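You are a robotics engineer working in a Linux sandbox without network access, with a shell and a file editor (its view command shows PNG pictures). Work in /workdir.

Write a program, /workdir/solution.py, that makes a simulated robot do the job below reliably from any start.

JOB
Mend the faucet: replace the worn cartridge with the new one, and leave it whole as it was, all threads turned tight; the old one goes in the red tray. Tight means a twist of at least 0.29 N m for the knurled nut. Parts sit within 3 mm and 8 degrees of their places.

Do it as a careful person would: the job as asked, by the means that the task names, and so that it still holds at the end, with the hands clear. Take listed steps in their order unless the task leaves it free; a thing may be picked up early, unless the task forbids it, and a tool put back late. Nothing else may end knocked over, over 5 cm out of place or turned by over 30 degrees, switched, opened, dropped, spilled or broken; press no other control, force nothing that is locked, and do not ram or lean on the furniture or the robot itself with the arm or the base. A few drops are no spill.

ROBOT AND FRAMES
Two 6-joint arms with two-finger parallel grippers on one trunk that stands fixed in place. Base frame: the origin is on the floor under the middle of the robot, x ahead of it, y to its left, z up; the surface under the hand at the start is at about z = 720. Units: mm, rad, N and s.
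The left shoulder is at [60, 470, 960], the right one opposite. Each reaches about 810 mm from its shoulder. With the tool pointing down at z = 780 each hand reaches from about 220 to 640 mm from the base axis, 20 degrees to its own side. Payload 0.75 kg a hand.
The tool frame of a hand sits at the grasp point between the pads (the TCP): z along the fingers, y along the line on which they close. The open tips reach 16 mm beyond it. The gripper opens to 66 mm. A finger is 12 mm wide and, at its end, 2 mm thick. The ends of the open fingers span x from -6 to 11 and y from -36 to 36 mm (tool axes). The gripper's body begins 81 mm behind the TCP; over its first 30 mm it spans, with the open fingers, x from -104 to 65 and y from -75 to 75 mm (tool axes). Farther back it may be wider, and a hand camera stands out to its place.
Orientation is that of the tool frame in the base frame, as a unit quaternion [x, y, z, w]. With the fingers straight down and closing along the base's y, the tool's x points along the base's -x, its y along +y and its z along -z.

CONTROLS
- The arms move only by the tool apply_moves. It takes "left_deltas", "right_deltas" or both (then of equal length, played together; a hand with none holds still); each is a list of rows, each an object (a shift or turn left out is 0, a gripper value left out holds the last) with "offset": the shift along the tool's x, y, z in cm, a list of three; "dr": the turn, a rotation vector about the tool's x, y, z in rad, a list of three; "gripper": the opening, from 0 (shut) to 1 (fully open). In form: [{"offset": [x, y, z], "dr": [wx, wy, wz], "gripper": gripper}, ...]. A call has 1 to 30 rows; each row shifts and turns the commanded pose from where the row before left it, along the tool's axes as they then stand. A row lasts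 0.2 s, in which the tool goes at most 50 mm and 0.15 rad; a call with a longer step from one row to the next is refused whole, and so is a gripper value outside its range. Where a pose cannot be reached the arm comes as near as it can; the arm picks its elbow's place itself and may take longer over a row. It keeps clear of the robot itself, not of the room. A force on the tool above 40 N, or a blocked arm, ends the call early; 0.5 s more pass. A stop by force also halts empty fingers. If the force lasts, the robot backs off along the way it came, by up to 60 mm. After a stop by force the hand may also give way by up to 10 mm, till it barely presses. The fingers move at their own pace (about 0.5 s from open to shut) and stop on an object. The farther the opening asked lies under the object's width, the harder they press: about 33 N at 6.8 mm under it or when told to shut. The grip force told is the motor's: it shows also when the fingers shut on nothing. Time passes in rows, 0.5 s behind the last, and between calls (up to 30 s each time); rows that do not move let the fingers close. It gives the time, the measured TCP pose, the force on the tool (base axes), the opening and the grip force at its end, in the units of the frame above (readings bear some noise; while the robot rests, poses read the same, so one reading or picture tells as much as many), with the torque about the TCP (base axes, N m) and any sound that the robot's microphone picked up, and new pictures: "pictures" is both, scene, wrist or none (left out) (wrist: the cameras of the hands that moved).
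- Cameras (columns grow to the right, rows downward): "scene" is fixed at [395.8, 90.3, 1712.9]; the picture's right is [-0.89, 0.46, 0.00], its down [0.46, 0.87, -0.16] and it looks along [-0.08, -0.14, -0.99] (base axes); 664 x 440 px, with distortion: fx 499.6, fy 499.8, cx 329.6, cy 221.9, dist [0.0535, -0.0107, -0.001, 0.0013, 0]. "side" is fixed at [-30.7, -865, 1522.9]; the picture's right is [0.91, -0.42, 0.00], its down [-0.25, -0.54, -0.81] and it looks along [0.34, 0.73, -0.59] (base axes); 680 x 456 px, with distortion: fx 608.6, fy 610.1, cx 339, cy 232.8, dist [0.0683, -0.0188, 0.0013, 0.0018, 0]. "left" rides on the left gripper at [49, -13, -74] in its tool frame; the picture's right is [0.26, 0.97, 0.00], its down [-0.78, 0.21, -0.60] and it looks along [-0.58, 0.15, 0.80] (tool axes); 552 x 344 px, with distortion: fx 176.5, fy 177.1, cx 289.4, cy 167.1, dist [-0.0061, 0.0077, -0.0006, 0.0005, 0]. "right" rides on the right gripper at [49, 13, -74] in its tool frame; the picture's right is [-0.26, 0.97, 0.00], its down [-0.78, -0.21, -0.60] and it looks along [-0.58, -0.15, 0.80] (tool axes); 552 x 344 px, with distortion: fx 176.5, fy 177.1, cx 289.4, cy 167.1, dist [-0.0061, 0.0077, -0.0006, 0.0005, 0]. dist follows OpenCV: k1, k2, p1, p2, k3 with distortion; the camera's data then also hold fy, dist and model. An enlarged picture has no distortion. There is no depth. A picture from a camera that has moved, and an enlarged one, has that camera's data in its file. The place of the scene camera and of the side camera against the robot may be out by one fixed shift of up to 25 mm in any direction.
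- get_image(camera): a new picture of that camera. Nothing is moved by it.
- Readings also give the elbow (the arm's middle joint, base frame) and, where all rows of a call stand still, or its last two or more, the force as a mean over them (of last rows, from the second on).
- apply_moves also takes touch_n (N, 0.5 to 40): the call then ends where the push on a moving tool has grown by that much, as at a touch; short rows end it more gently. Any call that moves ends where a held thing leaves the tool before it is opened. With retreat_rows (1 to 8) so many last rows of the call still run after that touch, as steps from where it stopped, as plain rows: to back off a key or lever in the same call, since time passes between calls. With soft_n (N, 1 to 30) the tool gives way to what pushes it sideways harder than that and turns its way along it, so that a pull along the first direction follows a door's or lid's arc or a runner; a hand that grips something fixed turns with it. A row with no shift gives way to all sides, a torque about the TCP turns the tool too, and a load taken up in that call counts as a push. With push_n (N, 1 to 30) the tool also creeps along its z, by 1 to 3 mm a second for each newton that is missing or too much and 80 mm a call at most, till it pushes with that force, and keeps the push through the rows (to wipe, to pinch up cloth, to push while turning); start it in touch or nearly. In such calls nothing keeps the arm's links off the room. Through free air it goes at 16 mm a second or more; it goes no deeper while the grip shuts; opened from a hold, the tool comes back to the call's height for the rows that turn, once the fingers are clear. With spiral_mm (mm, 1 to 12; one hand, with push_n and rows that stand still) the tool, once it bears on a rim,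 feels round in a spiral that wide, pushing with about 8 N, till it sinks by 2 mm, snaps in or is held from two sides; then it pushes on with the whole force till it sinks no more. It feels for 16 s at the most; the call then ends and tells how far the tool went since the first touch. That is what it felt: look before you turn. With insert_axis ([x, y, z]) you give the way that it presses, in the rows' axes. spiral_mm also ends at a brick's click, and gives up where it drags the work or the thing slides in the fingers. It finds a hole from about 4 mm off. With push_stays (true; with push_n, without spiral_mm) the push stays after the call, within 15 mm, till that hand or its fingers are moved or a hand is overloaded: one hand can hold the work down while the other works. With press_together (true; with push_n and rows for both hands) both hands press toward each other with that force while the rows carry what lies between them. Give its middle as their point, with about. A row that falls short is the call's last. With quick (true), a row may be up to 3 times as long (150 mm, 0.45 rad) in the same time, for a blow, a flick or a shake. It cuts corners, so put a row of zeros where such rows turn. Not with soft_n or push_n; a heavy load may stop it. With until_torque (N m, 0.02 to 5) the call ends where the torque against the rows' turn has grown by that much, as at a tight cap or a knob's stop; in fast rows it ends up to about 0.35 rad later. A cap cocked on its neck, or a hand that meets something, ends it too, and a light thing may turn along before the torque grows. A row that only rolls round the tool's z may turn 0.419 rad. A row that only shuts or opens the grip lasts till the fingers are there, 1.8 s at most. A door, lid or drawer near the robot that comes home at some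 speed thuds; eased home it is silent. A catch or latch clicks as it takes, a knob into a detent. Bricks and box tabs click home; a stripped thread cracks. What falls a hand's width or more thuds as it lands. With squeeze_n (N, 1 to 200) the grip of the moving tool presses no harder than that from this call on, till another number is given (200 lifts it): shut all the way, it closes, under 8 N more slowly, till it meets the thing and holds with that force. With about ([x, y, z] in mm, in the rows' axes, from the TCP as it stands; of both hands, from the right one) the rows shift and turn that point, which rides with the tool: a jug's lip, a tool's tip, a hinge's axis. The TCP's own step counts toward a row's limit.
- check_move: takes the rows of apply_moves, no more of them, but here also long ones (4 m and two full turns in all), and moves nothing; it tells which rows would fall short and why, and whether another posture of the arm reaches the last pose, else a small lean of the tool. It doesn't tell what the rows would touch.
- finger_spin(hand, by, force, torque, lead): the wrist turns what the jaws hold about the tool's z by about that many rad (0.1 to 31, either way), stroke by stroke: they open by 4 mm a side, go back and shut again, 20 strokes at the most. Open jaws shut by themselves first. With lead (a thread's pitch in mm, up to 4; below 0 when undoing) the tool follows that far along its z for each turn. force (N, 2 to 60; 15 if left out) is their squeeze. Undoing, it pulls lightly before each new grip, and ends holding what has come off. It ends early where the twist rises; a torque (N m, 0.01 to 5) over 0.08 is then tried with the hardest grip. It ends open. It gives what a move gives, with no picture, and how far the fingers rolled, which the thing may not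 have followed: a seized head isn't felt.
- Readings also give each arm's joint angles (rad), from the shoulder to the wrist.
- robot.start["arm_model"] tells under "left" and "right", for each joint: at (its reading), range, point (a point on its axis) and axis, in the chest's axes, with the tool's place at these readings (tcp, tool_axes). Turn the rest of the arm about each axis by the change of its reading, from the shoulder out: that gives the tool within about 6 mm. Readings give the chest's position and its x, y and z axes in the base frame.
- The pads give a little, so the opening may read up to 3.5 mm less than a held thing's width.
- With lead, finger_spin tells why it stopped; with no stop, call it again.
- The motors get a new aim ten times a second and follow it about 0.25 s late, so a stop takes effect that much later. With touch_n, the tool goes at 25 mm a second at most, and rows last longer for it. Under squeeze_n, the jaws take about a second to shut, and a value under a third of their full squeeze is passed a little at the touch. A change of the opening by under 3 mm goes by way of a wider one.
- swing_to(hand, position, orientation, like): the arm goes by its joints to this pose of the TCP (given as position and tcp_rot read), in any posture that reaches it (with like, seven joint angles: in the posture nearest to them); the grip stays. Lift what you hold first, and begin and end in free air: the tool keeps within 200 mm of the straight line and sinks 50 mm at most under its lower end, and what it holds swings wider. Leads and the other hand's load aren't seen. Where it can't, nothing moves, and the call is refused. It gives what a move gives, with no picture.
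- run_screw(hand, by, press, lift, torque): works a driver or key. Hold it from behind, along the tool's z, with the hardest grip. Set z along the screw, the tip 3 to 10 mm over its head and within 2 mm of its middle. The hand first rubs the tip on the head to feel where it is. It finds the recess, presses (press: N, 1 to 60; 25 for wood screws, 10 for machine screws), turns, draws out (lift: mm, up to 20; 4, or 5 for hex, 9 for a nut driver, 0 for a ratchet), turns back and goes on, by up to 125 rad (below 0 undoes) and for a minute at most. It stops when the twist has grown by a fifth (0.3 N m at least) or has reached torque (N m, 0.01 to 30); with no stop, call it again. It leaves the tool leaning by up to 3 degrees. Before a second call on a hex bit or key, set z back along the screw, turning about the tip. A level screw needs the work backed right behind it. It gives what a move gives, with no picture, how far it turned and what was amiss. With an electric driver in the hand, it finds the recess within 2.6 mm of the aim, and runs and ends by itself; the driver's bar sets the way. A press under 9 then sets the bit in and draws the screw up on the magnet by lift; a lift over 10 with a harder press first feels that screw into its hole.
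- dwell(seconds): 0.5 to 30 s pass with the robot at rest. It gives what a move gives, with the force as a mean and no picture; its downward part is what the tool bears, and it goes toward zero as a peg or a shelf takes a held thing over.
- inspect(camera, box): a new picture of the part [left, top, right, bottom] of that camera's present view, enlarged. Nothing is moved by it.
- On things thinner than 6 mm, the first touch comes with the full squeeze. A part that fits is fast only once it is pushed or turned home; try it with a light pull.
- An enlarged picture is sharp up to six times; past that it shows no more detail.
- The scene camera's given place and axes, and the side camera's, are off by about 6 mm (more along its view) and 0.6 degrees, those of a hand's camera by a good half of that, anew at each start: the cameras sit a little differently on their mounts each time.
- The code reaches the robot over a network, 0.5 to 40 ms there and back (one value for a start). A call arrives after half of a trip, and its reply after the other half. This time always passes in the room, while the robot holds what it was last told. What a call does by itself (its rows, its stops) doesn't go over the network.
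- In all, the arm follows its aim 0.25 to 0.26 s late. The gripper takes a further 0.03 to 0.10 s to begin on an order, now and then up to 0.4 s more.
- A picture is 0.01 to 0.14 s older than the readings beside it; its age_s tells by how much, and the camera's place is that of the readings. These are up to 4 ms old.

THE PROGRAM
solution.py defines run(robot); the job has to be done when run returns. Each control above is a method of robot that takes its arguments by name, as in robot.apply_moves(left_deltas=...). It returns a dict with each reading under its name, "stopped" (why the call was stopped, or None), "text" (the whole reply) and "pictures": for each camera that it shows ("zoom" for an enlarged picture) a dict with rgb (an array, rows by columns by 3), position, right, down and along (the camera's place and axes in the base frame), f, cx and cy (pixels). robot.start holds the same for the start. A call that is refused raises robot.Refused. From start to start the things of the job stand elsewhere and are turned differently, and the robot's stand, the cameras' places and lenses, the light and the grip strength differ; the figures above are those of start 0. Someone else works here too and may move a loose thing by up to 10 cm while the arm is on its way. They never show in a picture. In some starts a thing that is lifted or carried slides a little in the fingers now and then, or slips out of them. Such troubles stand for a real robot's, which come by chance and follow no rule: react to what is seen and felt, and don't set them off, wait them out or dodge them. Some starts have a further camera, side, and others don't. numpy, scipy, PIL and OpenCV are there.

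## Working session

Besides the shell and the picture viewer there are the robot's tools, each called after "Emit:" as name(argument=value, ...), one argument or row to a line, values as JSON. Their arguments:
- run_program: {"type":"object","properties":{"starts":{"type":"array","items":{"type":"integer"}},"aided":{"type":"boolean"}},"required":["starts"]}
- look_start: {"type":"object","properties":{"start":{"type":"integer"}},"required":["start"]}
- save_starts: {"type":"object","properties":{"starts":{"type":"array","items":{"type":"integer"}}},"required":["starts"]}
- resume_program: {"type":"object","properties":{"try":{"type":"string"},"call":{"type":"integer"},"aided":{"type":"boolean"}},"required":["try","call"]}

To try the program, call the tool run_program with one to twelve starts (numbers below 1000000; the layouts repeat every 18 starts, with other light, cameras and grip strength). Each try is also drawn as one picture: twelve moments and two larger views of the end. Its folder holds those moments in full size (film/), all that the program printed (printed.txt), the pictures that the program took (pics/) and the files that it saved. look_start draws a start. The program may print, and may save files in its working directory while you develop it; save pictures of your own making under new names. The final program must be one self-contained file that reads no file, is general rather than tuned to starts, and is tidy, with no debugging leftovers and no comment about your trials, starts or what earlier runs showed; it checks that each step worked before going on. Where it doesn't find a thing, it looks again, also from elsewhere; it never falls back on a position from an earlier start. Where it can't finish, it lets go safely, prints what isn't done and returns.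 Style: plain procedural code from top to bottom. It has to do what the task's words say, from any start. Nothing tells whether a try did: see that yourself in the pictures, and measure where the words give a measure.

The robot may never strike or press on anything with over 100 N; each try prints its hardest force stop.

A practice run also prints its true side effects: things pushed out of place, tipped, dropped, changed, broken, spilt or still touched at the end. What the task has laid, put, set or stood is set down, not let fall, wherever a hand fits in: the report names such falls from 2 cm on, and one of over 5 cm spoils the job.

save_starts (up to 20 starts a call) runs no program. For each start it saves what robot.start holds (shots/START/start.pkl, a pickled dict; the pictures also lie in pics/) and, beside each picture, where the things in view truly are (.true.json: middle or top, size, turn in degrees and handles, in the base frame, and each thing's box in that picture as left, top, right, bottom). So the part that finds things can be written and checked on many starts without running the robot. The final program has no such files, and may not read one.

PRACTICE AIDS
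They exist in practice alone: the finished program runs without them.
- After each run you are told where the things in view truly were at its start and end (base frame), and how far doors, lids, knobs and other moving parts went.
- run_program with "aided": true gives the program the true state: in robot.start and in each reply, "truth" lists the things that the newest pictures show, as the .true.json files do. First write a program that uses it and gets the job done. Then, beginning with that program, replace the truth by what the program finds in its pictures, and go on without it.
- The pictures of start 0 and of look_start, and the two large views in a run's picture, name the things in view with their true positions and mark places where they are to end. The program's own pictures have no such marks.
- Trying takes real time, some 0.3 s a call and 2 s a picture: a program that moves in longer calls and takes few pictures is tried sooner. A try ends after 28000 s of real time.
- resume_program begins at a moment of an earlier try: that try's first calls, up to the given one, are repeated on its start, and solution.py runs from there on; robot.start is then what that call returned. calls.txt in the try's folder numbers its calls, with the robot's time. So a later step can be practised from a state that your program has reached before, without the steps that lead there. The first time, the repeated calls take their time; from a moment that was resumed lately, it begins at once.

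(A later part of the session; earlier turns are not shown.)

View /workdir/v/a.png

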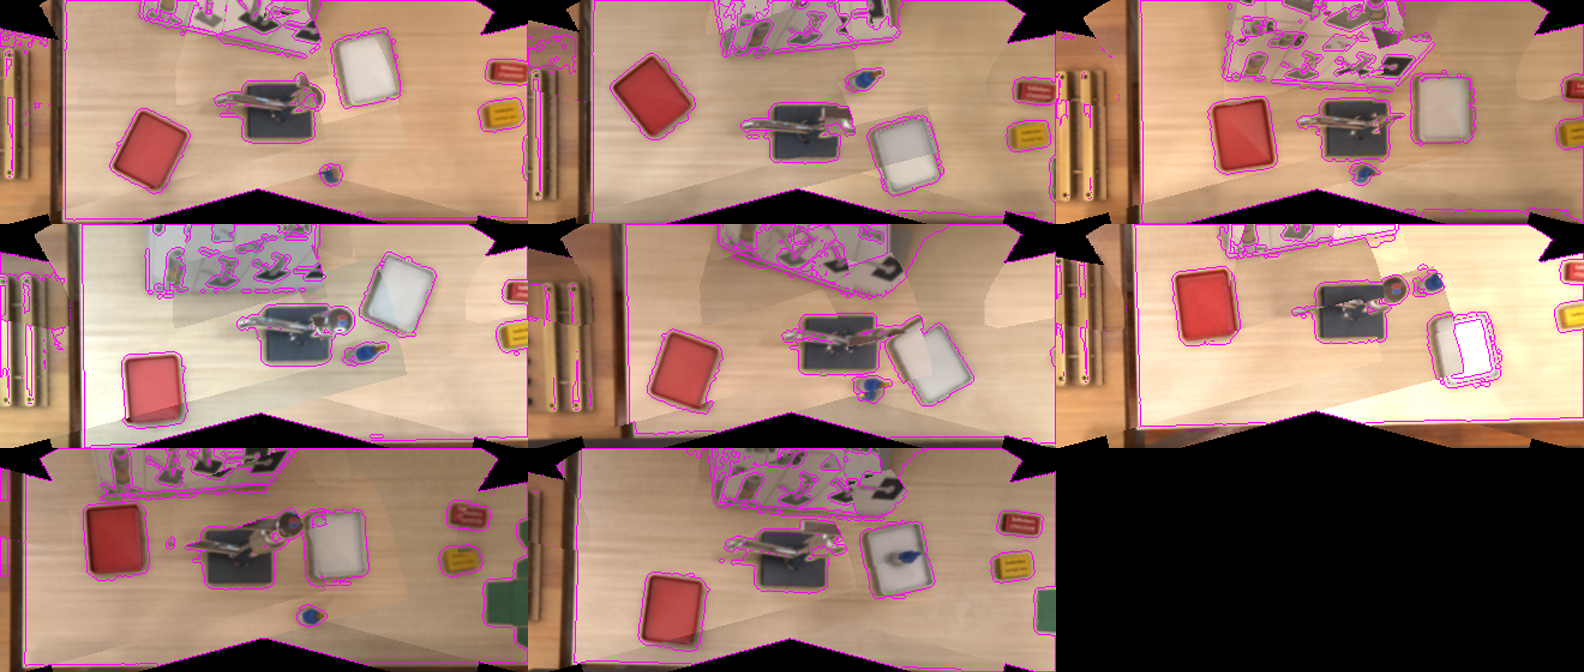

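```bash
cd /workdir && ls && cat src/00_head.py src/dbg.py src/10_arm.py src/15_moves.py
```

```text
build.py
c1.py
c2.py
c3.py
c4.py
c5.py
c6.py
c7.py
c8.py
dev.py
exp1.py
exp2.py
exp3.py
exp4.py
exp_base.py
kin.py
lab.py
lagplot.py
layouts.py
lg.sh
m1.py
m2.py
m3.py
mont.py
old
pics
plot.py
runs
s1.py
s2.py
s3.py
shapes.py
shots
solution.py
src
start0
t1.py
v
zs.py
"""Replace the cartridge of a faucet, guided by the hand cameras.

Lengths are in mm and angles in rad. A pose is a 4 x 4 matrix.
"""
from types import SimpleNamespace

import cv2
import numpy as np
from scipy import ndimage
from scipy.optimize import least_squares
from scipy.spatial import ConvexHull
from scipy.spatial.transform import Rotation

TABLE = 720.0
UP = np.array([0.0, 0.0, 1.0])
DEG = np.pi / 180

bot = SimpleNamespace()


# ---------------------------------------------------------------- geometry

def turn(vector):
    return Rotation.from_rotvec(vector).as_matrix()


def turn_vector(matrix):
    return Rotation.from_matrix(matrix).as_rotvec()


def frame(place=(0, 0, 0), axes=np.eye(3)):
    pose = np.eye(4)
    pose[:3, :3] = axes
    pose[:3, 3] = place
    return pose


def upright(place, yaw=0.0):
    return frame(place, turn(UP * yaw))


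def downward(place, yaw=0.0):
    """A tool pose with the fingers down and the camera facing along yaw."""
    return frame(place, turn(UP * yaw) @ np.diag([-1.0, 1.0, -1.0]))


def raised(pose, height):
    return frame(UP * height) @ pose


def inverse(pose):
    return frame(-pose[:3, :3].T @ pose[:3, 3], pose[:3, :3].T)


def carry(pose, points):
    return np.asarray(points, float) @ pose[:3, :3].T + pose[:3, 3]


def difference(pose, other):
    """The shift and the turn, in base axes, that lead from other to pose."""
    return np.r_[pose[:3, 3] - other[:3, 3], turn_vector(pose[:3, :3] @ other[:3, :3].T)]


def yaw_of(pose):
    return np.arctan2(-pose[0, 1], pose[1, 1])


def tilt_of(pose):
    return np.arccos(np.clip(pose[2, 2], -1, 1))


def wrap(angle):
    return (angle + np.pi) % (2 * np.pi) - np.pi


def length(vectors):
    return np.linalg.norm(vectors, axis=-1)


def unit(vectors):
    return vectors / (length(vectors)[..., None] + 1e-12)


import pickle, time, json, sys, traceback, os  #DBG
np.set_printoptions(suppress=True, linewidth=220, precision=2)  #DBG
LOG = open('log.txt', 'a', buffering=1) if 'runs' in os.getcwd() or 'workdir' not in os.getcwd() else sys.stdout  #DBG
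def note(*a):  #DBG
    print(*[round(float(x), 2) if isinstance(x, (float, np.floating)) else '[' + ' '.join(f'{v:.1f}' if x.dtype.kind == 'f' else str(v) for v in x) + ']' if isinstance(x, np.ndarray) and x.ndim == 1 else x for x in a], file=LOG)  #DBG
def trace(arm, aims, opening, options, before):  #DBG
    r = bot.reply; h = arm.name  #DBG
    note('        .', r['t'], h[0], len(aims), tool_pose(arm)[:3, 3].round(1), 'dq', (arm.joints - before[0]) * 1e3, 'lag', ((arm.joints - arm.aim) * 1e3).round().astype(int), 'F', np.round(r[h + '_contact_force']).astype(int), r[h + '_wrist_torque'][2], 'w', r[h + '_width'], r[h + '_grip_force'], options or '', ('HEARD ' + str(r['heard'])) if r.get('heard') else '', ('STOP ' + r['stopped']) if r['stopped'] else '', {k: v for k, v in r.items() if not k.startswith(('left_', 'right_', 'chest')) and 'allow a turn' not in k and k not in ('t', 'text', 'pictures', 'truth', 'stopped', 'heard')} or '')  #DBG
    keep('moves', r['t'], h, len(aims), before, arm.joints, arm.aim, r[h + '_contact_force'] + r[h + '_wrist_torque'], getattr(bot, 'step', None), [f.name for f in traceback.extract_stack()[-7:-2]]); bot.step = None  #DBG
def keep(name, *a):  #DBG
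    if LOG is not sys.stdout:  #DBG
        with open(name + '.pkl', 'ab') as f: pickle.dump(a, f)  #DBG
def told(pose):  #DBG
    return np.r_[pose[:3, 3], pose[:2, 2] / DEG, yaw_of(pose) / DEG]  #DBG
def trace_view(view, reply):  #DBG
    bot.shots = view.number = getattr(bot, 'shots', 0) + 1; bot.truth = {t['name']: t for t in reply.get('truth') or []}  #DBG
    keep('views', view.number, cv2.imencode('.png', view.image.astype(np.uint8))[1], {k: v for k, v in vars(view).items() if k not in ('image', 'arm')}, view.arm.name, view.arm.width, bot.truth, [f.name for f in traceback.extract_stack()[-6:-2]])  #DBG
def trace_fit(name, view, found, *args):  #DBG
    t = [t for n, t in getattr(bot, 'truth', {}).items() if name in n and 'centre' in t and 'leaf' not in n and (name != 'faucet' or 'handle' not in n)]  #DBG
    note('    see', view.number, name, 'q', found.quality, told(found.pose), *(('TRUE', t[0]['centre'], t[0]['yaw'], t[0]['tilt'], t[0]['foot_top_z']) if t else ()))  #DBG
    keep('fits', view.number, name, found, args)  #DBG
# -------------------------------------------------------------------- arms
# The joints are soft and have friction. A joint's lag is its reading minus its aim; it
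# only follows the aim once the lag has reached one end of its play.

JOINTS = [0, 1, 3, 4, 5, 6]
SHOULDER_STIFFNESS = 110e3
CRUISE = TABLE + 202
LOOKOUTS = [(350, 320, 1070), (520, 300, 1060), (440, 120, 1060), (330, 100, 1060)]


def make_arm(name):
    model = bot.reply['arm_model'][name]
    chest = np.array(bot.reply['chest position'], float)
    tool = frame(chest + model['tcp'], Rotation.from_matrix(np.array(model['tool_axes']).T).as_matrix())
    points = np.array(model['point'], float)[JOINTS] + chest
    axes = unit(np.array(model['axis'], float)[JOINTS])
    points[5], axes[5] = tool[:3, 3], tool[:3, 2] * np.sign(axes[5] @ tool[:3, 2])
    return SimpleNamespace(
        name=name, side=1 if name == 'left' else -1, points=points, axes=axes, tool=tool,
        zero=np.array(model['at'])[JOINTS], roll_limit=model['range'][6][1], shoulder=points[1],
        span=length(points[2] - points[1]) + length(points[4] - points[2]),
        wrist=carry(inverse(tool), points[4]), offsets=np.zeros(6), fix=np.eye(4), part=None)


def chain(arm, joints):
    """The tool's pose at these joint angles by the maker's model, and its Jacobian."""
    pose, axes, points = np.eye(4), [], []
    for axis, point, step in zip(arm.axes, arm.points, turn(arm.axes * (joints - arm.zero)[:, None])):
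        axes.append(pose[:3, :3] @ axis)
        points.append(carry(pose, point))
        pose = pose @ frame(point - step @ point, step)
    pose = pose @ arm.tool
    return pose, np.c_[np.cross(axes, pose[:3, 3] - np.array(points)), axes].T


def heading(arm, place):
    return np.arctan2(place[1] - arm.shoulder[1], place[0] - arm.shoulder[0])


def solve(arm, pose, joints=None):
    """The model's joint angles for a tool pose, with the elbow up."""
    if joints is None:
        out = heading(arm, carry(pose, arm.wrist))
        joints = np.array([-arm.side * out, 0.6, 1.3, 0.0, 1.2, -arm.side * wrap(out - yaw_of(pose))])
    for _ in range(60):
        now, jacobian = chain(arm, joints)
        step = np.linalg.lstsq(jacobian, difference(pose, now), rcond=None)[0]
        joints = joints + step / max(1.0, np.abs(step).max() / 0.25)
        if np.abs(step).max() < 1e-5:
            break
    return joints


def tool_pose(arm, joints=None):
    """Where the fingers truly are at these joint readings."""
    return chain(arm, (arm.joints if joints is None else joints) + arm.offsets)[0] @ arm.fix


def joints_for(arm, pose, near=None):
    return solve(arm, pose @ inverse(arm.fix), None if near is None else near + arm.offsets) - arm.offsets


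def slack(arm, pose):
    """How far the arm is from being stretched at this pose."""
    return arm.span - length(carry(pose @ inverse(arm.fix), arm.wrist) - arm.shoulder)


def eased(arm, pose, least=20.0):
    """The pose, leant outward as far as it takes to leave the arm some slack."""
    axis = unit(np.cross(pose[:3, 3] - arm.shoulder, UP))
    for _ in range(200):
        if slack(arm, pose) >= least:
            return pose
        pose = frame(pose[:3, 3], turn(axis * 0.25 * DEG) @ pose[:3, :3])
    raise RuntimeError(f'the {arm.name} arm does not reach that far')


def play(arm):
    """The lags at which the joints follow their aims forward and back."""
    out = length((arm.read[:3, 3] - arm.shoulder)[:2])
    return np.array([-2, 0, -4, -3, -4, -3]) / 1000, np.array([2, 0.075 * out, 18, 3, 4, 3]) / 1000


def lag_for(arm, lag, step, least):
    """The lag at which the joints that are to make this step have overcome their friction."""
    forward, back = play(arm)
    return np.where(step > least, np.minimum(lag, forward), np.where(step < -least, np.maximum(lag, back), lag))


def strain(arm):
    """How hard the tool pulls upward; below zero, how hard it presses down."""
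    lag = arm.joints - arm.aim
    excess = (lag - np.clip(lag, *play(arm)))[1]
    return excess * SHOULDER_STIFFNESS / length((arm.read[:3, 3] - arm.shoulder)[:2])


def take_readings(reply):
    bot.reply = reply
    for arm in bot.arms:
        arm.read = frame(reply[arm.name + '_position'], Rotation.from_quat(reply[arm.name + '_tcp_rot']).as_matrix())
        arm.joints = solve(arm, arm.read, np.array(reply[arm.name + '_joint angles'])[JOINTS])
        arm.width = reply[arm.name + '_width']


def send(arm, aims, opening=None, **options):
    """Lead the arm's aim through a list of joint angles; tell why it stopped, if it did."""
    path = [arm.aim]
    for aim in aims:
        change = np.abs(aim - path[-1])
        step = difference(chain(arm, aim)[0], chain(arm, path[-1])[0])
        count = int(max(length(step[:3]) / 45, length(step[3:]) / (0.135 if change[:5].any() else 0.3))) + 1
        path += list(np.linspace(path[-1], aim, count + 1)[1:])
    for first in range(0, len(path) - 1, 30):
        poses = [chain(arm, aim)[0] for aim in path[first:first + 31]]
        steps = [inverse(before) @ after for before, after in zip(poses, poses[1:])]
        rows = [{'offset': (step[:3, 3] / 10).round(6).tolist(), 'dr': turn_vector(step[:3, :3]).round(7).tolist()}
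                for step in steps]
        if opening is not None:
            rows[0]['gripper'] = float(np.clip(opening / 66, 0, 1))
        before = (arm.joints, arm.aim)  #DBG
        take_readings(bot.robot.apply_moves(**{arm.name + '_deltas': rows}, **options))
        arm.aim = arm.joints if 'now the measured one' in bot.reply['text'] else path[first + len(rows)]
        trace(arm, rows, opening, options, before)  #DBG
        if bot.reply['stopped']:
            return bot.reply['stopped']
    return None


def swing(arm, pose):
    """Go to a pose by the joints, whatever the posture."""
    joints = joints_for(arm, pose)
    pose = chain(arm, joints)[0]
    take_readings(bot.robot.swing_to(
        hand=arm.name, position=pose[:3, 3].tolist(), like=np.insert(joints, 2, 0.0).tolist(),
        orientation=Rotation.from_matrix(pose[:3, :3]).as_quat().tolist()))
    arm.aim = joints


def set_fingers(arm, opening):
    send(arm, [arm.aim], opening)


def relax(arm):
    """Stop pressing and pulling."""
    send(arm, [arm.joints - np.mean(play(arm), axis=0)])


def roll(arm, angle, step=0.25, **options):
    """Turn the last joint, clockwise as seen from above."""
    end = arm.aim - np.eye(6)[5] * arm.side * angle
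    return send(arm, np.linspace(arm.aim, end, int(abs(angle) / step) + 2)[1:], **options)


def travel(arm, pose, pace=32.0, opening=None):
    """Move the tool along a straight line through free air."""
    start, origin = arm.joints, tool_pose(arm)
    change = joints_for(arm, pose) - start
    way = pose[:3, 3] - origin[:3, 3]
    angle = abs(change[0] - change[5]) + abs(change[3]) + abs(change[[1, 2, 4]].sum())
    count = int(max(length(way) / pace, angle / 0.11, abs(change[2]) / 0.1)) + 3
    least = min(slack(arm, origin), slack(arm, pose)) - 0.5
    shares = np.cumsum(np.r_[0.5, np.ones(count - 3), 0.6, 0.25])
    joints, lag, aims = start, arm.joints - arm.aim, []
    for share in shares / shares[-1]:
        guess = start + share * change
        between = frame(origin[:3, 3] + share * way, tool_pose(arm, guess)[:3, :3])
        step = joints_for(arm, eased(arm, between, least), guess) - joints
        joints, lag = joints + step, lag_for(arm, lag, step, 0.0005)
        aims += [joints - lag] if aims else [start - lag, joints - lag]
    stopped = send(arm, aims, opening)
    if not stopped:
        # The aim cannot be read, but in free air it lies within the play.
        arm.aim = arm.joints - np.clip(arm.joints - arm.aim, *play(arm))
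    note('      travel', difference(pose, tool_pose(arm)) * [1, 1, 1, 57, 57, 57])  #DBG
    return not stopped


def nudge(arm, pose, rise):
    """One small step that changes the height by rise and steers the rest toward the pose.

    The shoulder makes the change of height, so that its lag tells what resists."""
    error = difference(pose, tool_pose(arm))
    jacobian = chain(arm, arm.joints + arm.offsets)[1]
    ways = np.eye(6)[:, [0, 1, 4, 5]]
    ways[2, 1] = 0.5
    step = ways @ np.linalg.solve(jacobian[[0, 1, 2, 5]] @ ways, [0.7 * error[0], 0.7 * error[1], rise, 0.7 * error[5]])
    tilt = (error - jacobian @ step)[3:5]
    righting = np.linalg.solve(jacobian, np.r_[0, 0, 0, 0.5 * unit(tilt) * max(0, length(tilt) - 0.006), 0])
    step += righting / max(1.0, np.abs(righting).max() / 0.02)
    step /= max(1.0, np.abs(step).max() / 0.04)
    forward, back = play(arm)
    spare = np.array([0.008, 1.0, 0.2, 0.012, 0.02, 0.03])
    lag = np.clip(arm.joints - arm.aim, forward - spare, back + spare)
    start = arm.joints - lag_for(arm, lag, -rise * np.eye(6)[1], 0)
    note('      nudge', error * [1, 1, 1, 57, 57, 57], 'rise', rise, 'step', (step * 1e3).round(1), 'strain', strain(arm))  #DBG
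    bot.step = step  #DBG
    send(arm, [start, start + step] if np.abs(start - arm.aim).max() > 0.01 else [start + step])


def settle(arm, pose, across=1.0, height=1.5, tries=12):
    """Nudge the tool to the pose in free air."""
    for _ in range(tries):
        error = difference(pose, tool_pose(arm))
        if length(error[:2]) < across and abs(error[2]) < height and length(error[3:]) < 0.016 + across / 150:
            break
        nudge(arm, pose, 0.7 * error[2] * (abs(error[2]) > height))
    note('      settled', error * [1, 1, 1, 57, 57, 57], _)  #DBG


def creep(arm, pose, force, pace=3.0):
    """Go up or down to the pose in short steps; return what is left of the way when this force resists."""
    way = np.sign(pose[2, 3] - tool_pose(arm)[2, 3])
    for _ in range(70):
        left = way * (pose[2, 3] - tool_pose(arm)[2, 3])
        if left < 0.5 or way * strain(arm) > force:
            break
        nudge(arm, pose, way * min(pace, left + 0.5))
    note('      crept', difference(pose, tool_pose(arm)) * [1, 1, 1, 57, 57, 57], 'strain', strain(arm))  #DBG
    return left


def rise(arm, height=CRUISE):
    pose = tool_pose(arm)
    return pose[2, 3] > height - 8 or travel(arm, eased(arm, raised(pose, height - pose[2, 3])), 20)


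def lookout(arm, index):
    x, y, z = LOOKOUTS[index]
    return downward((x, y * arm.side, z))


def rest(arm):
    """Take an arm up and out of the other one's way."""
    for _ in range(3):
        if length(difference(lookout(arm, 0), tool_pose(arm))[:3]) < 70:
            return
        rise(arm)
        travel(arm, lookout(arm, 0))


def go(arm, pose, opening=None):
    """Go to a pose, or to the place above it at cruising height, clear of the faucet and the other arm."""
    for other in bot.arms:
        if other is not arm:
            rest(other)
    return rise(arm) and travel(arm, eased(arm, raised(pose, max(0.0, CRUISE - pose[2, 3]))), opening=opening)


def nearest_arm(place):
    return min(bot.arms, key=lambda arm: length(arm.shoulder - place))
```

```bash
cd /workdir && cat src/20_shapes.py src/30_vision.py
```

```text
# ------------------------------------------------------------------- shapes
# A shape is a list of convex pieces. A piece's look tells how its colour differs
# from what lies outside its outline; a piece with no look only hides things.

ANY, DARK, BLUE, RED = range(4)
CONTRASTS = np.array([[0, 0, 0], [-1, -1, -1], [-1, 0, 1], [1, -1, 0]], np.float32)


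def piece(corners, look=ANY):
    corners = np.array(corners, float)
    faces = None
    if np.linalg.matrix_rank(corners - corners[0], 1e-3) == 3:
        faces = np.unique(ConvexHull(corners).equations.round(4), axis=0)
    return SimpleNamespace(corners=corners, faces=faces, look=look)


def round_piece(profile, look=ANY, middle=(0, 0)):
    """A body of revolution from (radius, height) pairs; one pair makes a disc."""
    angles = np.arange(48) * np.pi / 24
    return piece([(middle[0] + radius * np.cos(angle), middle[1] + radius * np.sin(angle), height)
                  for radius, height in profile for angle in angles], look)


def block(xs, ys, zs, look=ANY):
    return piece([(x, y, z) for x in xs for y in ys for z in zs], look)


def fingers(width, margin=0.0, reach=62.0):
    """Both fingers in the tool frame, from their tips back as far as reach."""
    shape = [piece([(3.0 + sign * (4.9 + margin + 0.195 * back), side * (width / 2 + out), 16.7 - back)
                    for back in (-margin, reach) for sign in (-1, 1)
                    for out in (-margin / 2, 1.7 + margin + 0.436 * back)], DARK) for side in (-1, 1)]
    return shape + [block((-20, 9 + margin + 0.2 * reach), (-90, 90), (15.7 - reach, 17.7 - reach), None)]


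def placed(shape, pose):
    return [piece(carry(pose, part.corners), part.look) for part in shape]


def tube(radius, bottom, top, bore):
    return [round_piece([(radius, bottom), (radius, top)]), round_piece([(radius, top)]), round_piece([(bore, top)])]


def faucet_shape():
    """Plate, flange, body, washer, spout and collar. The spout points along y, the notch against x."""
    return [block((-65, 65), (-75, 75), (4.4, 12.4), DARK), round_piece([(28, 17.1)]),
            round_piece([(24, 13), (24, 85)], None), round_piece([(24.85, 85.2), (24.85, 86)], DARK),
            piece([(x, y, z + rise) for x in (-14, 14) for y, z in ((20, 55), (190, 85)) for rise in (-16, 16)], None),
            round_piece([(20, 86), (20, 100.4)], None), round_piece([(20, 100.4)]), round_piece([(18.35, 100.4)])]


def cartridge_shape():
    return [round_piece([(17.5, 0), (17.5, 35.2)]), round_piece([(17.5, 23.7)]), round_piece([(17.5, 35.2)]),
            round_piece([(12, 35.2), (12, 50.9)], None), round_piece([(12, 50.9)]),
            block((-4.3, 4.3), (-4.3, 4.3), (50, 76)), block((-20, -16), (-2.6, 2.6), (25.7, 35.2))]


def dome_shape():
    return [round_piece([(24.5, 0), (24.5, 34.6), (23.8, 36), (20, 38), (12.1, 39.7)]), round_piece([(12.1, 39.7)])]


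def handle_shape():
    """Hub, lever and the two coloured dots."""
    dot = round_piece([(1, 28.8)]).corners * [3.77, 6.13, 1]
    return [round_piece([(21.3, 0), (21.3, 21.9), (20.25, 24.9), (19.3, 26.4)]),
            piece([(side * half, y, z + rise) for side in (-1, 1) for rise in (-0.8, 0.8)
                   for half, y, z in ((8.5, 17, 22.3), (8.05, 83.4, 34.7))]),
            piece(dot + [3.86, -3.5, 0], RED), piece(dot + [-3.86, -3.5, 0], BLUE)]


def make_part(name, shape, width, grip, top, seat, rim, facings=None, droop=0.0):
    """grip, top: heights of the grasp point and of the gripped face's end above the part's foot.
    seat, rim: heights of its foot on the faucet when home and when it first meets its counterpart.
    facings: the yaws at which the fingers can hold it, if it is not round."""
    return SimpleNamespace(name=name, shape=shape, width=width, grip=grip, top=top, rim=rim, facings=facings,
                           seat=frame(UP * seat, turn([-droop, 0, 0])), pose=None)


def make_things():
    square = np.arange(4) * np.pi / 2
    bot.faucet = SimpleNamespace(name='faucet', shape=faucet_shape(), pose=None)
    bot.handle = make_part('handle', handle_shape(), 42.5, 21, 22, 127, 142, square[1::2], 3 * DEG)
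    bot.dome = make_part('dome', dome_shape(), 48.5, 29, 35, 86, 118)
    bot.nut = make_part('nut', tube(22.5, 0.5, 27.8, 13.45), 44.5, 21, 28, 90, 100.4)
    bot.ring = make_part('ring', tube(17, 0, 11.8, 12.65), 34, 19, 12, 102, 117)
    bot.worn = make_part('worn cartridge', cartridge_shape(), 8.3, 72, 76, 66, 100.4, square)
    bot.new = make_part('new cartridge', cartridge_shape(), 8.3, 72, 76, 66, 100.4, square)
    bot.stack = [bot.worn, bot.ring, bot.nut, bot.dome, bot.handle]
    bot.parts = bot.stack + [bot.new]


# ------------------------------------------------ fitting shapes to pictures

WIDE_BOX = (6, 0, 546, 280)
WORK_BOX = (110, 0, 470, 224)
FINGER_BOX = (130, 40, 450, 240)


def look(arm, box=WORK_BOX):
    """A new picture with the best known poses of the camera and of the fingers that block its sight."""
    reply = bot.robot.inspect(camera=arm.name, box=[int(side) for side in box])
    picture = reply['pictures']['zoom']
    arm.joints = solve(arm, camera_pose(picture) @ inverse(arm.given_mount), arm.joints)
    tool = tool_pose(arm)
    view = SimpleNamespace(
        image=np.asarray(picture['rgb'], np.float32), focal=picture['f'], arm=arm, joints=arm.joints,
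        centre=np.array([picture['cx'], picture['cy']]), tool=tool, pose=tool @ arm.mount,
        screens=[(fingers(arm.width, 1.2), tool)], maps=None)
    trace_view(view, reply)  #DBG
    return view


def box_round(arm, place, radius):
    """The part of the hand camera's picture that holds a ball."""
    lens = bot.robot.start['pictures'][arm.name]
    size = np.array(lens['rgb'].shape[1::-1])
    seen = carry(inverse(tool_pose(arm) @ arm.mount), place)
    middle = np.array([lens['cx'], lens['cy']]) + lens['f'] * seen[:2] / seen[2]
    half = size / size[1] * np.clip(lens['f'] * radius * length(seen) / seen[2] ** 2, 35, 150)
    middle = np.clip(middle, half, size - half)
    return np.r_[middle - half, middle + half]


def camera_pose(picture):
    axes = np.array([picture['right'], picture['down'], picture['along']]).T
    return frame(picture['position'], Rotation.from_matrix(axes).as_matrix())


def project(view, points):
    seen = carry(inverse(view.pose), points)
    return view.centre + view.focal * seen[..., :2] / np.maximum(seen[..., 2:], 1.0)


def within(view, pixels, border=3):
    size = np.array(view.image.shape[1::-1])
    return ((pixels >= border) & (pixels <= size - 1 - border)).all(-1)


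def sample(image, pixels):
    pixels = pixels.astype(np.float32)
    return cv2.remap(image, pixels[..., 0], pixels[..., 1], cv2.INTER_LINEAR, borderMode=cv2.BORDER_REPLICATE)


def hidden(points, eye, screens):
    """Which points have a solid piece of these posed shapes between them and the eye."""
    result = np.zeros(len(points), bool)
    for shape, pose in screens:
        start = carry(inverse(pose), points)
        ray = carry(inverse(pose), eye) - start
        for faces in [part.faces for part in shape if part.faces is not None]:
            rate = ray @ faces[:, :3].T + 1e-9
            crossing = -(start @ faces[:, :3].T + faces[:, 3] + 0.25) / rate
            enters = np.where(rate < 0, crossing, 0).max(1)
            leaves = np.where(rate > 0, crossing, 1).min(1)
            result |= enters < leaves
    return result


def outline(view, shape, pose, screens=(), spacing=4.0):
    """Visible points on the pieces' outlines, with their outward normals in the picture."""
    points, normals, owners = [np.zeros((0, 3))], [np.zeros((0, 2))], []
    for index, part in enumerate(shape):
        if part.look is None:
            continue
        pixels = project(view, carry(pose, part.corners)).clip(-2000, 2500)
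        loop = cv2.convexHull(pixels.astype(np.float32), returnPoints=False)[:, 0]
        loop = np.r_[loop, loop[0]]
        sides = np.diff(pixels[loop], axis=0)
        run = np.r_[0, np.cumsum(length(sides))]
        marks = np.arange(spacing / 2, run[-1], spacing)
        side = np.searchsorted(run, marks) - 1
        share = ((marks - run[side]) / length(sides)[side])[:, None]
        points.append(part.corners[loop[side]] * (1 - share) + part.corners[loop[side + 1]] * share)
        normals.append(unit(sides[side])[:, ::-1] * [1, -1])
        owners += [index] * len(marks)
    points, normals, owners = np.concatenate(points), np.concatenate(normals), np.array(owners, int)
    placed = carry(pose, points)
    seen = within(view, project(view, placed))
    seen[seen] = ~hidden(placed[seen], view.pose[:3, 3], [(shape, pose), *view.screens, *screens])
    looks = np.array([part.look or 0 for part in shape])[owners[seen]]
    return SimpleNamespace(points=points[seen], normals=normals[seen], looks=looks, owners=owners[seen])


def edge_strength(slope, brightness):
    """From 0 to 1: how clear an edge this change of colour per pixel is."""
    grey = slope.mean(-1)
    size = np.sqrt(grey ** 2 + 1.5 * ((slope - grey[..., None]) ** 2).sum(-1)) / np.sqrt(brightness + 25)
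    return size ** 2 / (size ** 2 + 0.3 ** 2)


def edge_maps(view):
    """Blurred edge strength by look, direction, row and column, at half size."""
    if view.maps is None:
        small = cv2.pyrDown(view.image)
        brightness = cv2.blur(small.mean(-1), (5, 5))
        across, down = [cv2.Sobel(small, -1, *order, scale=0.1) for order in ((1, 0), (0, 1))]
        view.maps = np.zeros((len(CONTRASTS), 16) + brightness.shape, np.float32)
        for index in range(8):
            slope = across * np.float32(np.cos(index * np.pi / 8)) + down * np.float32(np.sin(index * np.pi / 8))
            aligned = (slope ** 2).sum(-1) / ((across ** 2 + down ** 2).sum(-1) + 1e-3)
            strength = edge_strength(slope, brightness) * aligned ** 3
            for look, contrast in enumerate(CONTRASTS):
                for half, sign in enumerate((1, -1)):
                    fitting = strength * (sign * (slope @ contrast) <= 0)
                    view.maps[look, index + 8 * half] = cv2.GaussianBlur(fitting, (0, 0), 0.9)
    return view.maps


def scan(view, shape, pose, shifts, screens=()):
    """How well the shape's outline meets edges at each of these shifts from the pose."""
    edge = outline(view, shape, pose, screens, 5.0)
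    pick = slice(None, None, len(edge.points) // 160 + 1)
    pixels = project(view, carry(pose, edge.points[pick]) + shifts[:, None])
    inside = within(view, pixels)
    cells = np.rint(pixels * inside[..., None] / 2).astype(int)
    directions = np.rint(np.arctan2(*edge.normals[pick].T[::-1]) * 8 / np.pi).astype(int) % 16
    found = edge_maps(view)[edge.looks[pick], directions, cells[..., 1], cells[..., 0]]
    return (found * inside).sum(1) / (inside.shape[1] + 10)


def find_edges(view, edge, pose, reach):
    """The edge pixels within reach of the outline, along its normals, and their strengths."""
    pixels = project(view, carry(pose, edge.points))
    steps = np.arange(-reach - 3, reach + 3.1, 0.5)
    lines = pixels[:, None] + steps[:, None] * edge.normals[:, None]
    along = edge.normals[:, None, ::-1] * [1, -1]
    colours = sum(sample(view.image, lines + along * shift) for shift in (-1.3, 0, 1.3)) / 3
    slope = 2 * ndimage.gaussian_filter1d(colours, 1.6, axis=1, order=1)
    strength = edge_strength(slope, colours.mean((1, 2))[:, None])
    before, here, after = strength[:, :-2], strength[:, 1:-1], strength[:, 2:]
    fitting = (slope[:, 1:-1] * CONTRASTS[edge.looks][:, None]).sum(-1) <= 0
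    peaks = here * ((here >= before) & (here > after) & fitting & (np.abs(steps[1:-1]) <= reach))
    best = np.arange(len(pixels)), (peaks * np.exp(-0.7 * (steps[1:-1] / reach) ** 2)).argmax(1)
    bend = np.minimum(before[best] - 2 * here[best] + after[best], -1e-9)
    offset = steps[1:-1][best[1]] + 0.25 * np.clip((before[best] - after[best]) / bend, -1, 1)
    return pixels + offset[:, None] * edge.normals, peaks[best]


def refine(view, shape, pose, prior, doubt, screens=(), reaches=(7, 5, 3, 2)):
    """Fit a pose to the edges. doubt: how far it may shift and turn from prior, in prior's axes."""
    axes = np.kron(np.eye(2), prior[:3, :3].T) / np.asarray(doubt)[:, None]
    for reach in reaches:
        edge = outline(view, shape, pose, screens)
        if len(edge.points) < 12:
            return SimpleNamespace(pose=pose, quality=0.0)
        targets, strength = find_edges(view, edge, pose, reach)
        for _ in range(4):
            placed = carry(pose, edge.points)
            seen = carry(inverse(view.pose), placed)
            miss = ((targets - project(view, placed)) * edge.normals).sum(1)
            plane = np.c_[edge.normals, -(edge.normals * seen[:, :2]).sum(1) / seen[:, 2]]
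            plane = view.focal / seen[:, 2:] * plane @ view.pose[:3, :3].T
            rates = np.c_[plane, np.cross(placed - pose[:3, 3], plane)]
            weight = strength / (1 + (miss / (0.25 * reach)) ** 2)
            certainty = rates.T * weight @ rates
            step = np.linalg.solve(certainty + axes.T @ axes,
                                   rates.T * weight @ miss + axes.T @ axes @ difference(prior, pose))
            pose = frame(pose[:3, 3] + step[:3], turn(step[3:]) @ pose[:3, :3])
    hits = np.minimum(1, 2 * strength) * np.exp(-0.5 * miss ** 2)
    return SimpleNamespace(pose=pose, quality=hits.sum() / (len(hits) + 5), certainty=certainty, edge=edge,
                           targets=targets, strength=strength, miss=miss,  #DBG
                           hits=hits)


def grid(spans, step):
    """Shifts that fill a box of these half sizes."""
    lines = [np.arange(-(span // step), span // step + 1) * step for span in spans]
    return np.stack(np.meshgrid(*lines), -1).reshape(-1, len(spans))


def fit(view, shape, guesses, spans, doubt, screens=(), tries=3):
    """Search around the guessed poses, refine the likeliest places and return the best fit."""
    step = max(0.8, 3.0 * length(guesses[0][:3, 3] - view.pose[:3, 3]) / view.focal)
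    shifts = grid(spans, step)
    scores = np.array([scan(view, shape, guess, shifts, screens) for guess in guesses])
    results = []
    for _ in range(tries):
        index, cell = np.unravel_index(scores.argmax(), scores.shape)
        if scores[index, cell] < 0:
            break
        scores[index, length(shifts - shifts[cell]) < 3.1 * step] = -1
        results.append(refine(view, shape, frame(shifts[cell]) @ guesses[index], guesses[index], doubt, screens))
    return max(results, key=lambda result: result.quality)
```

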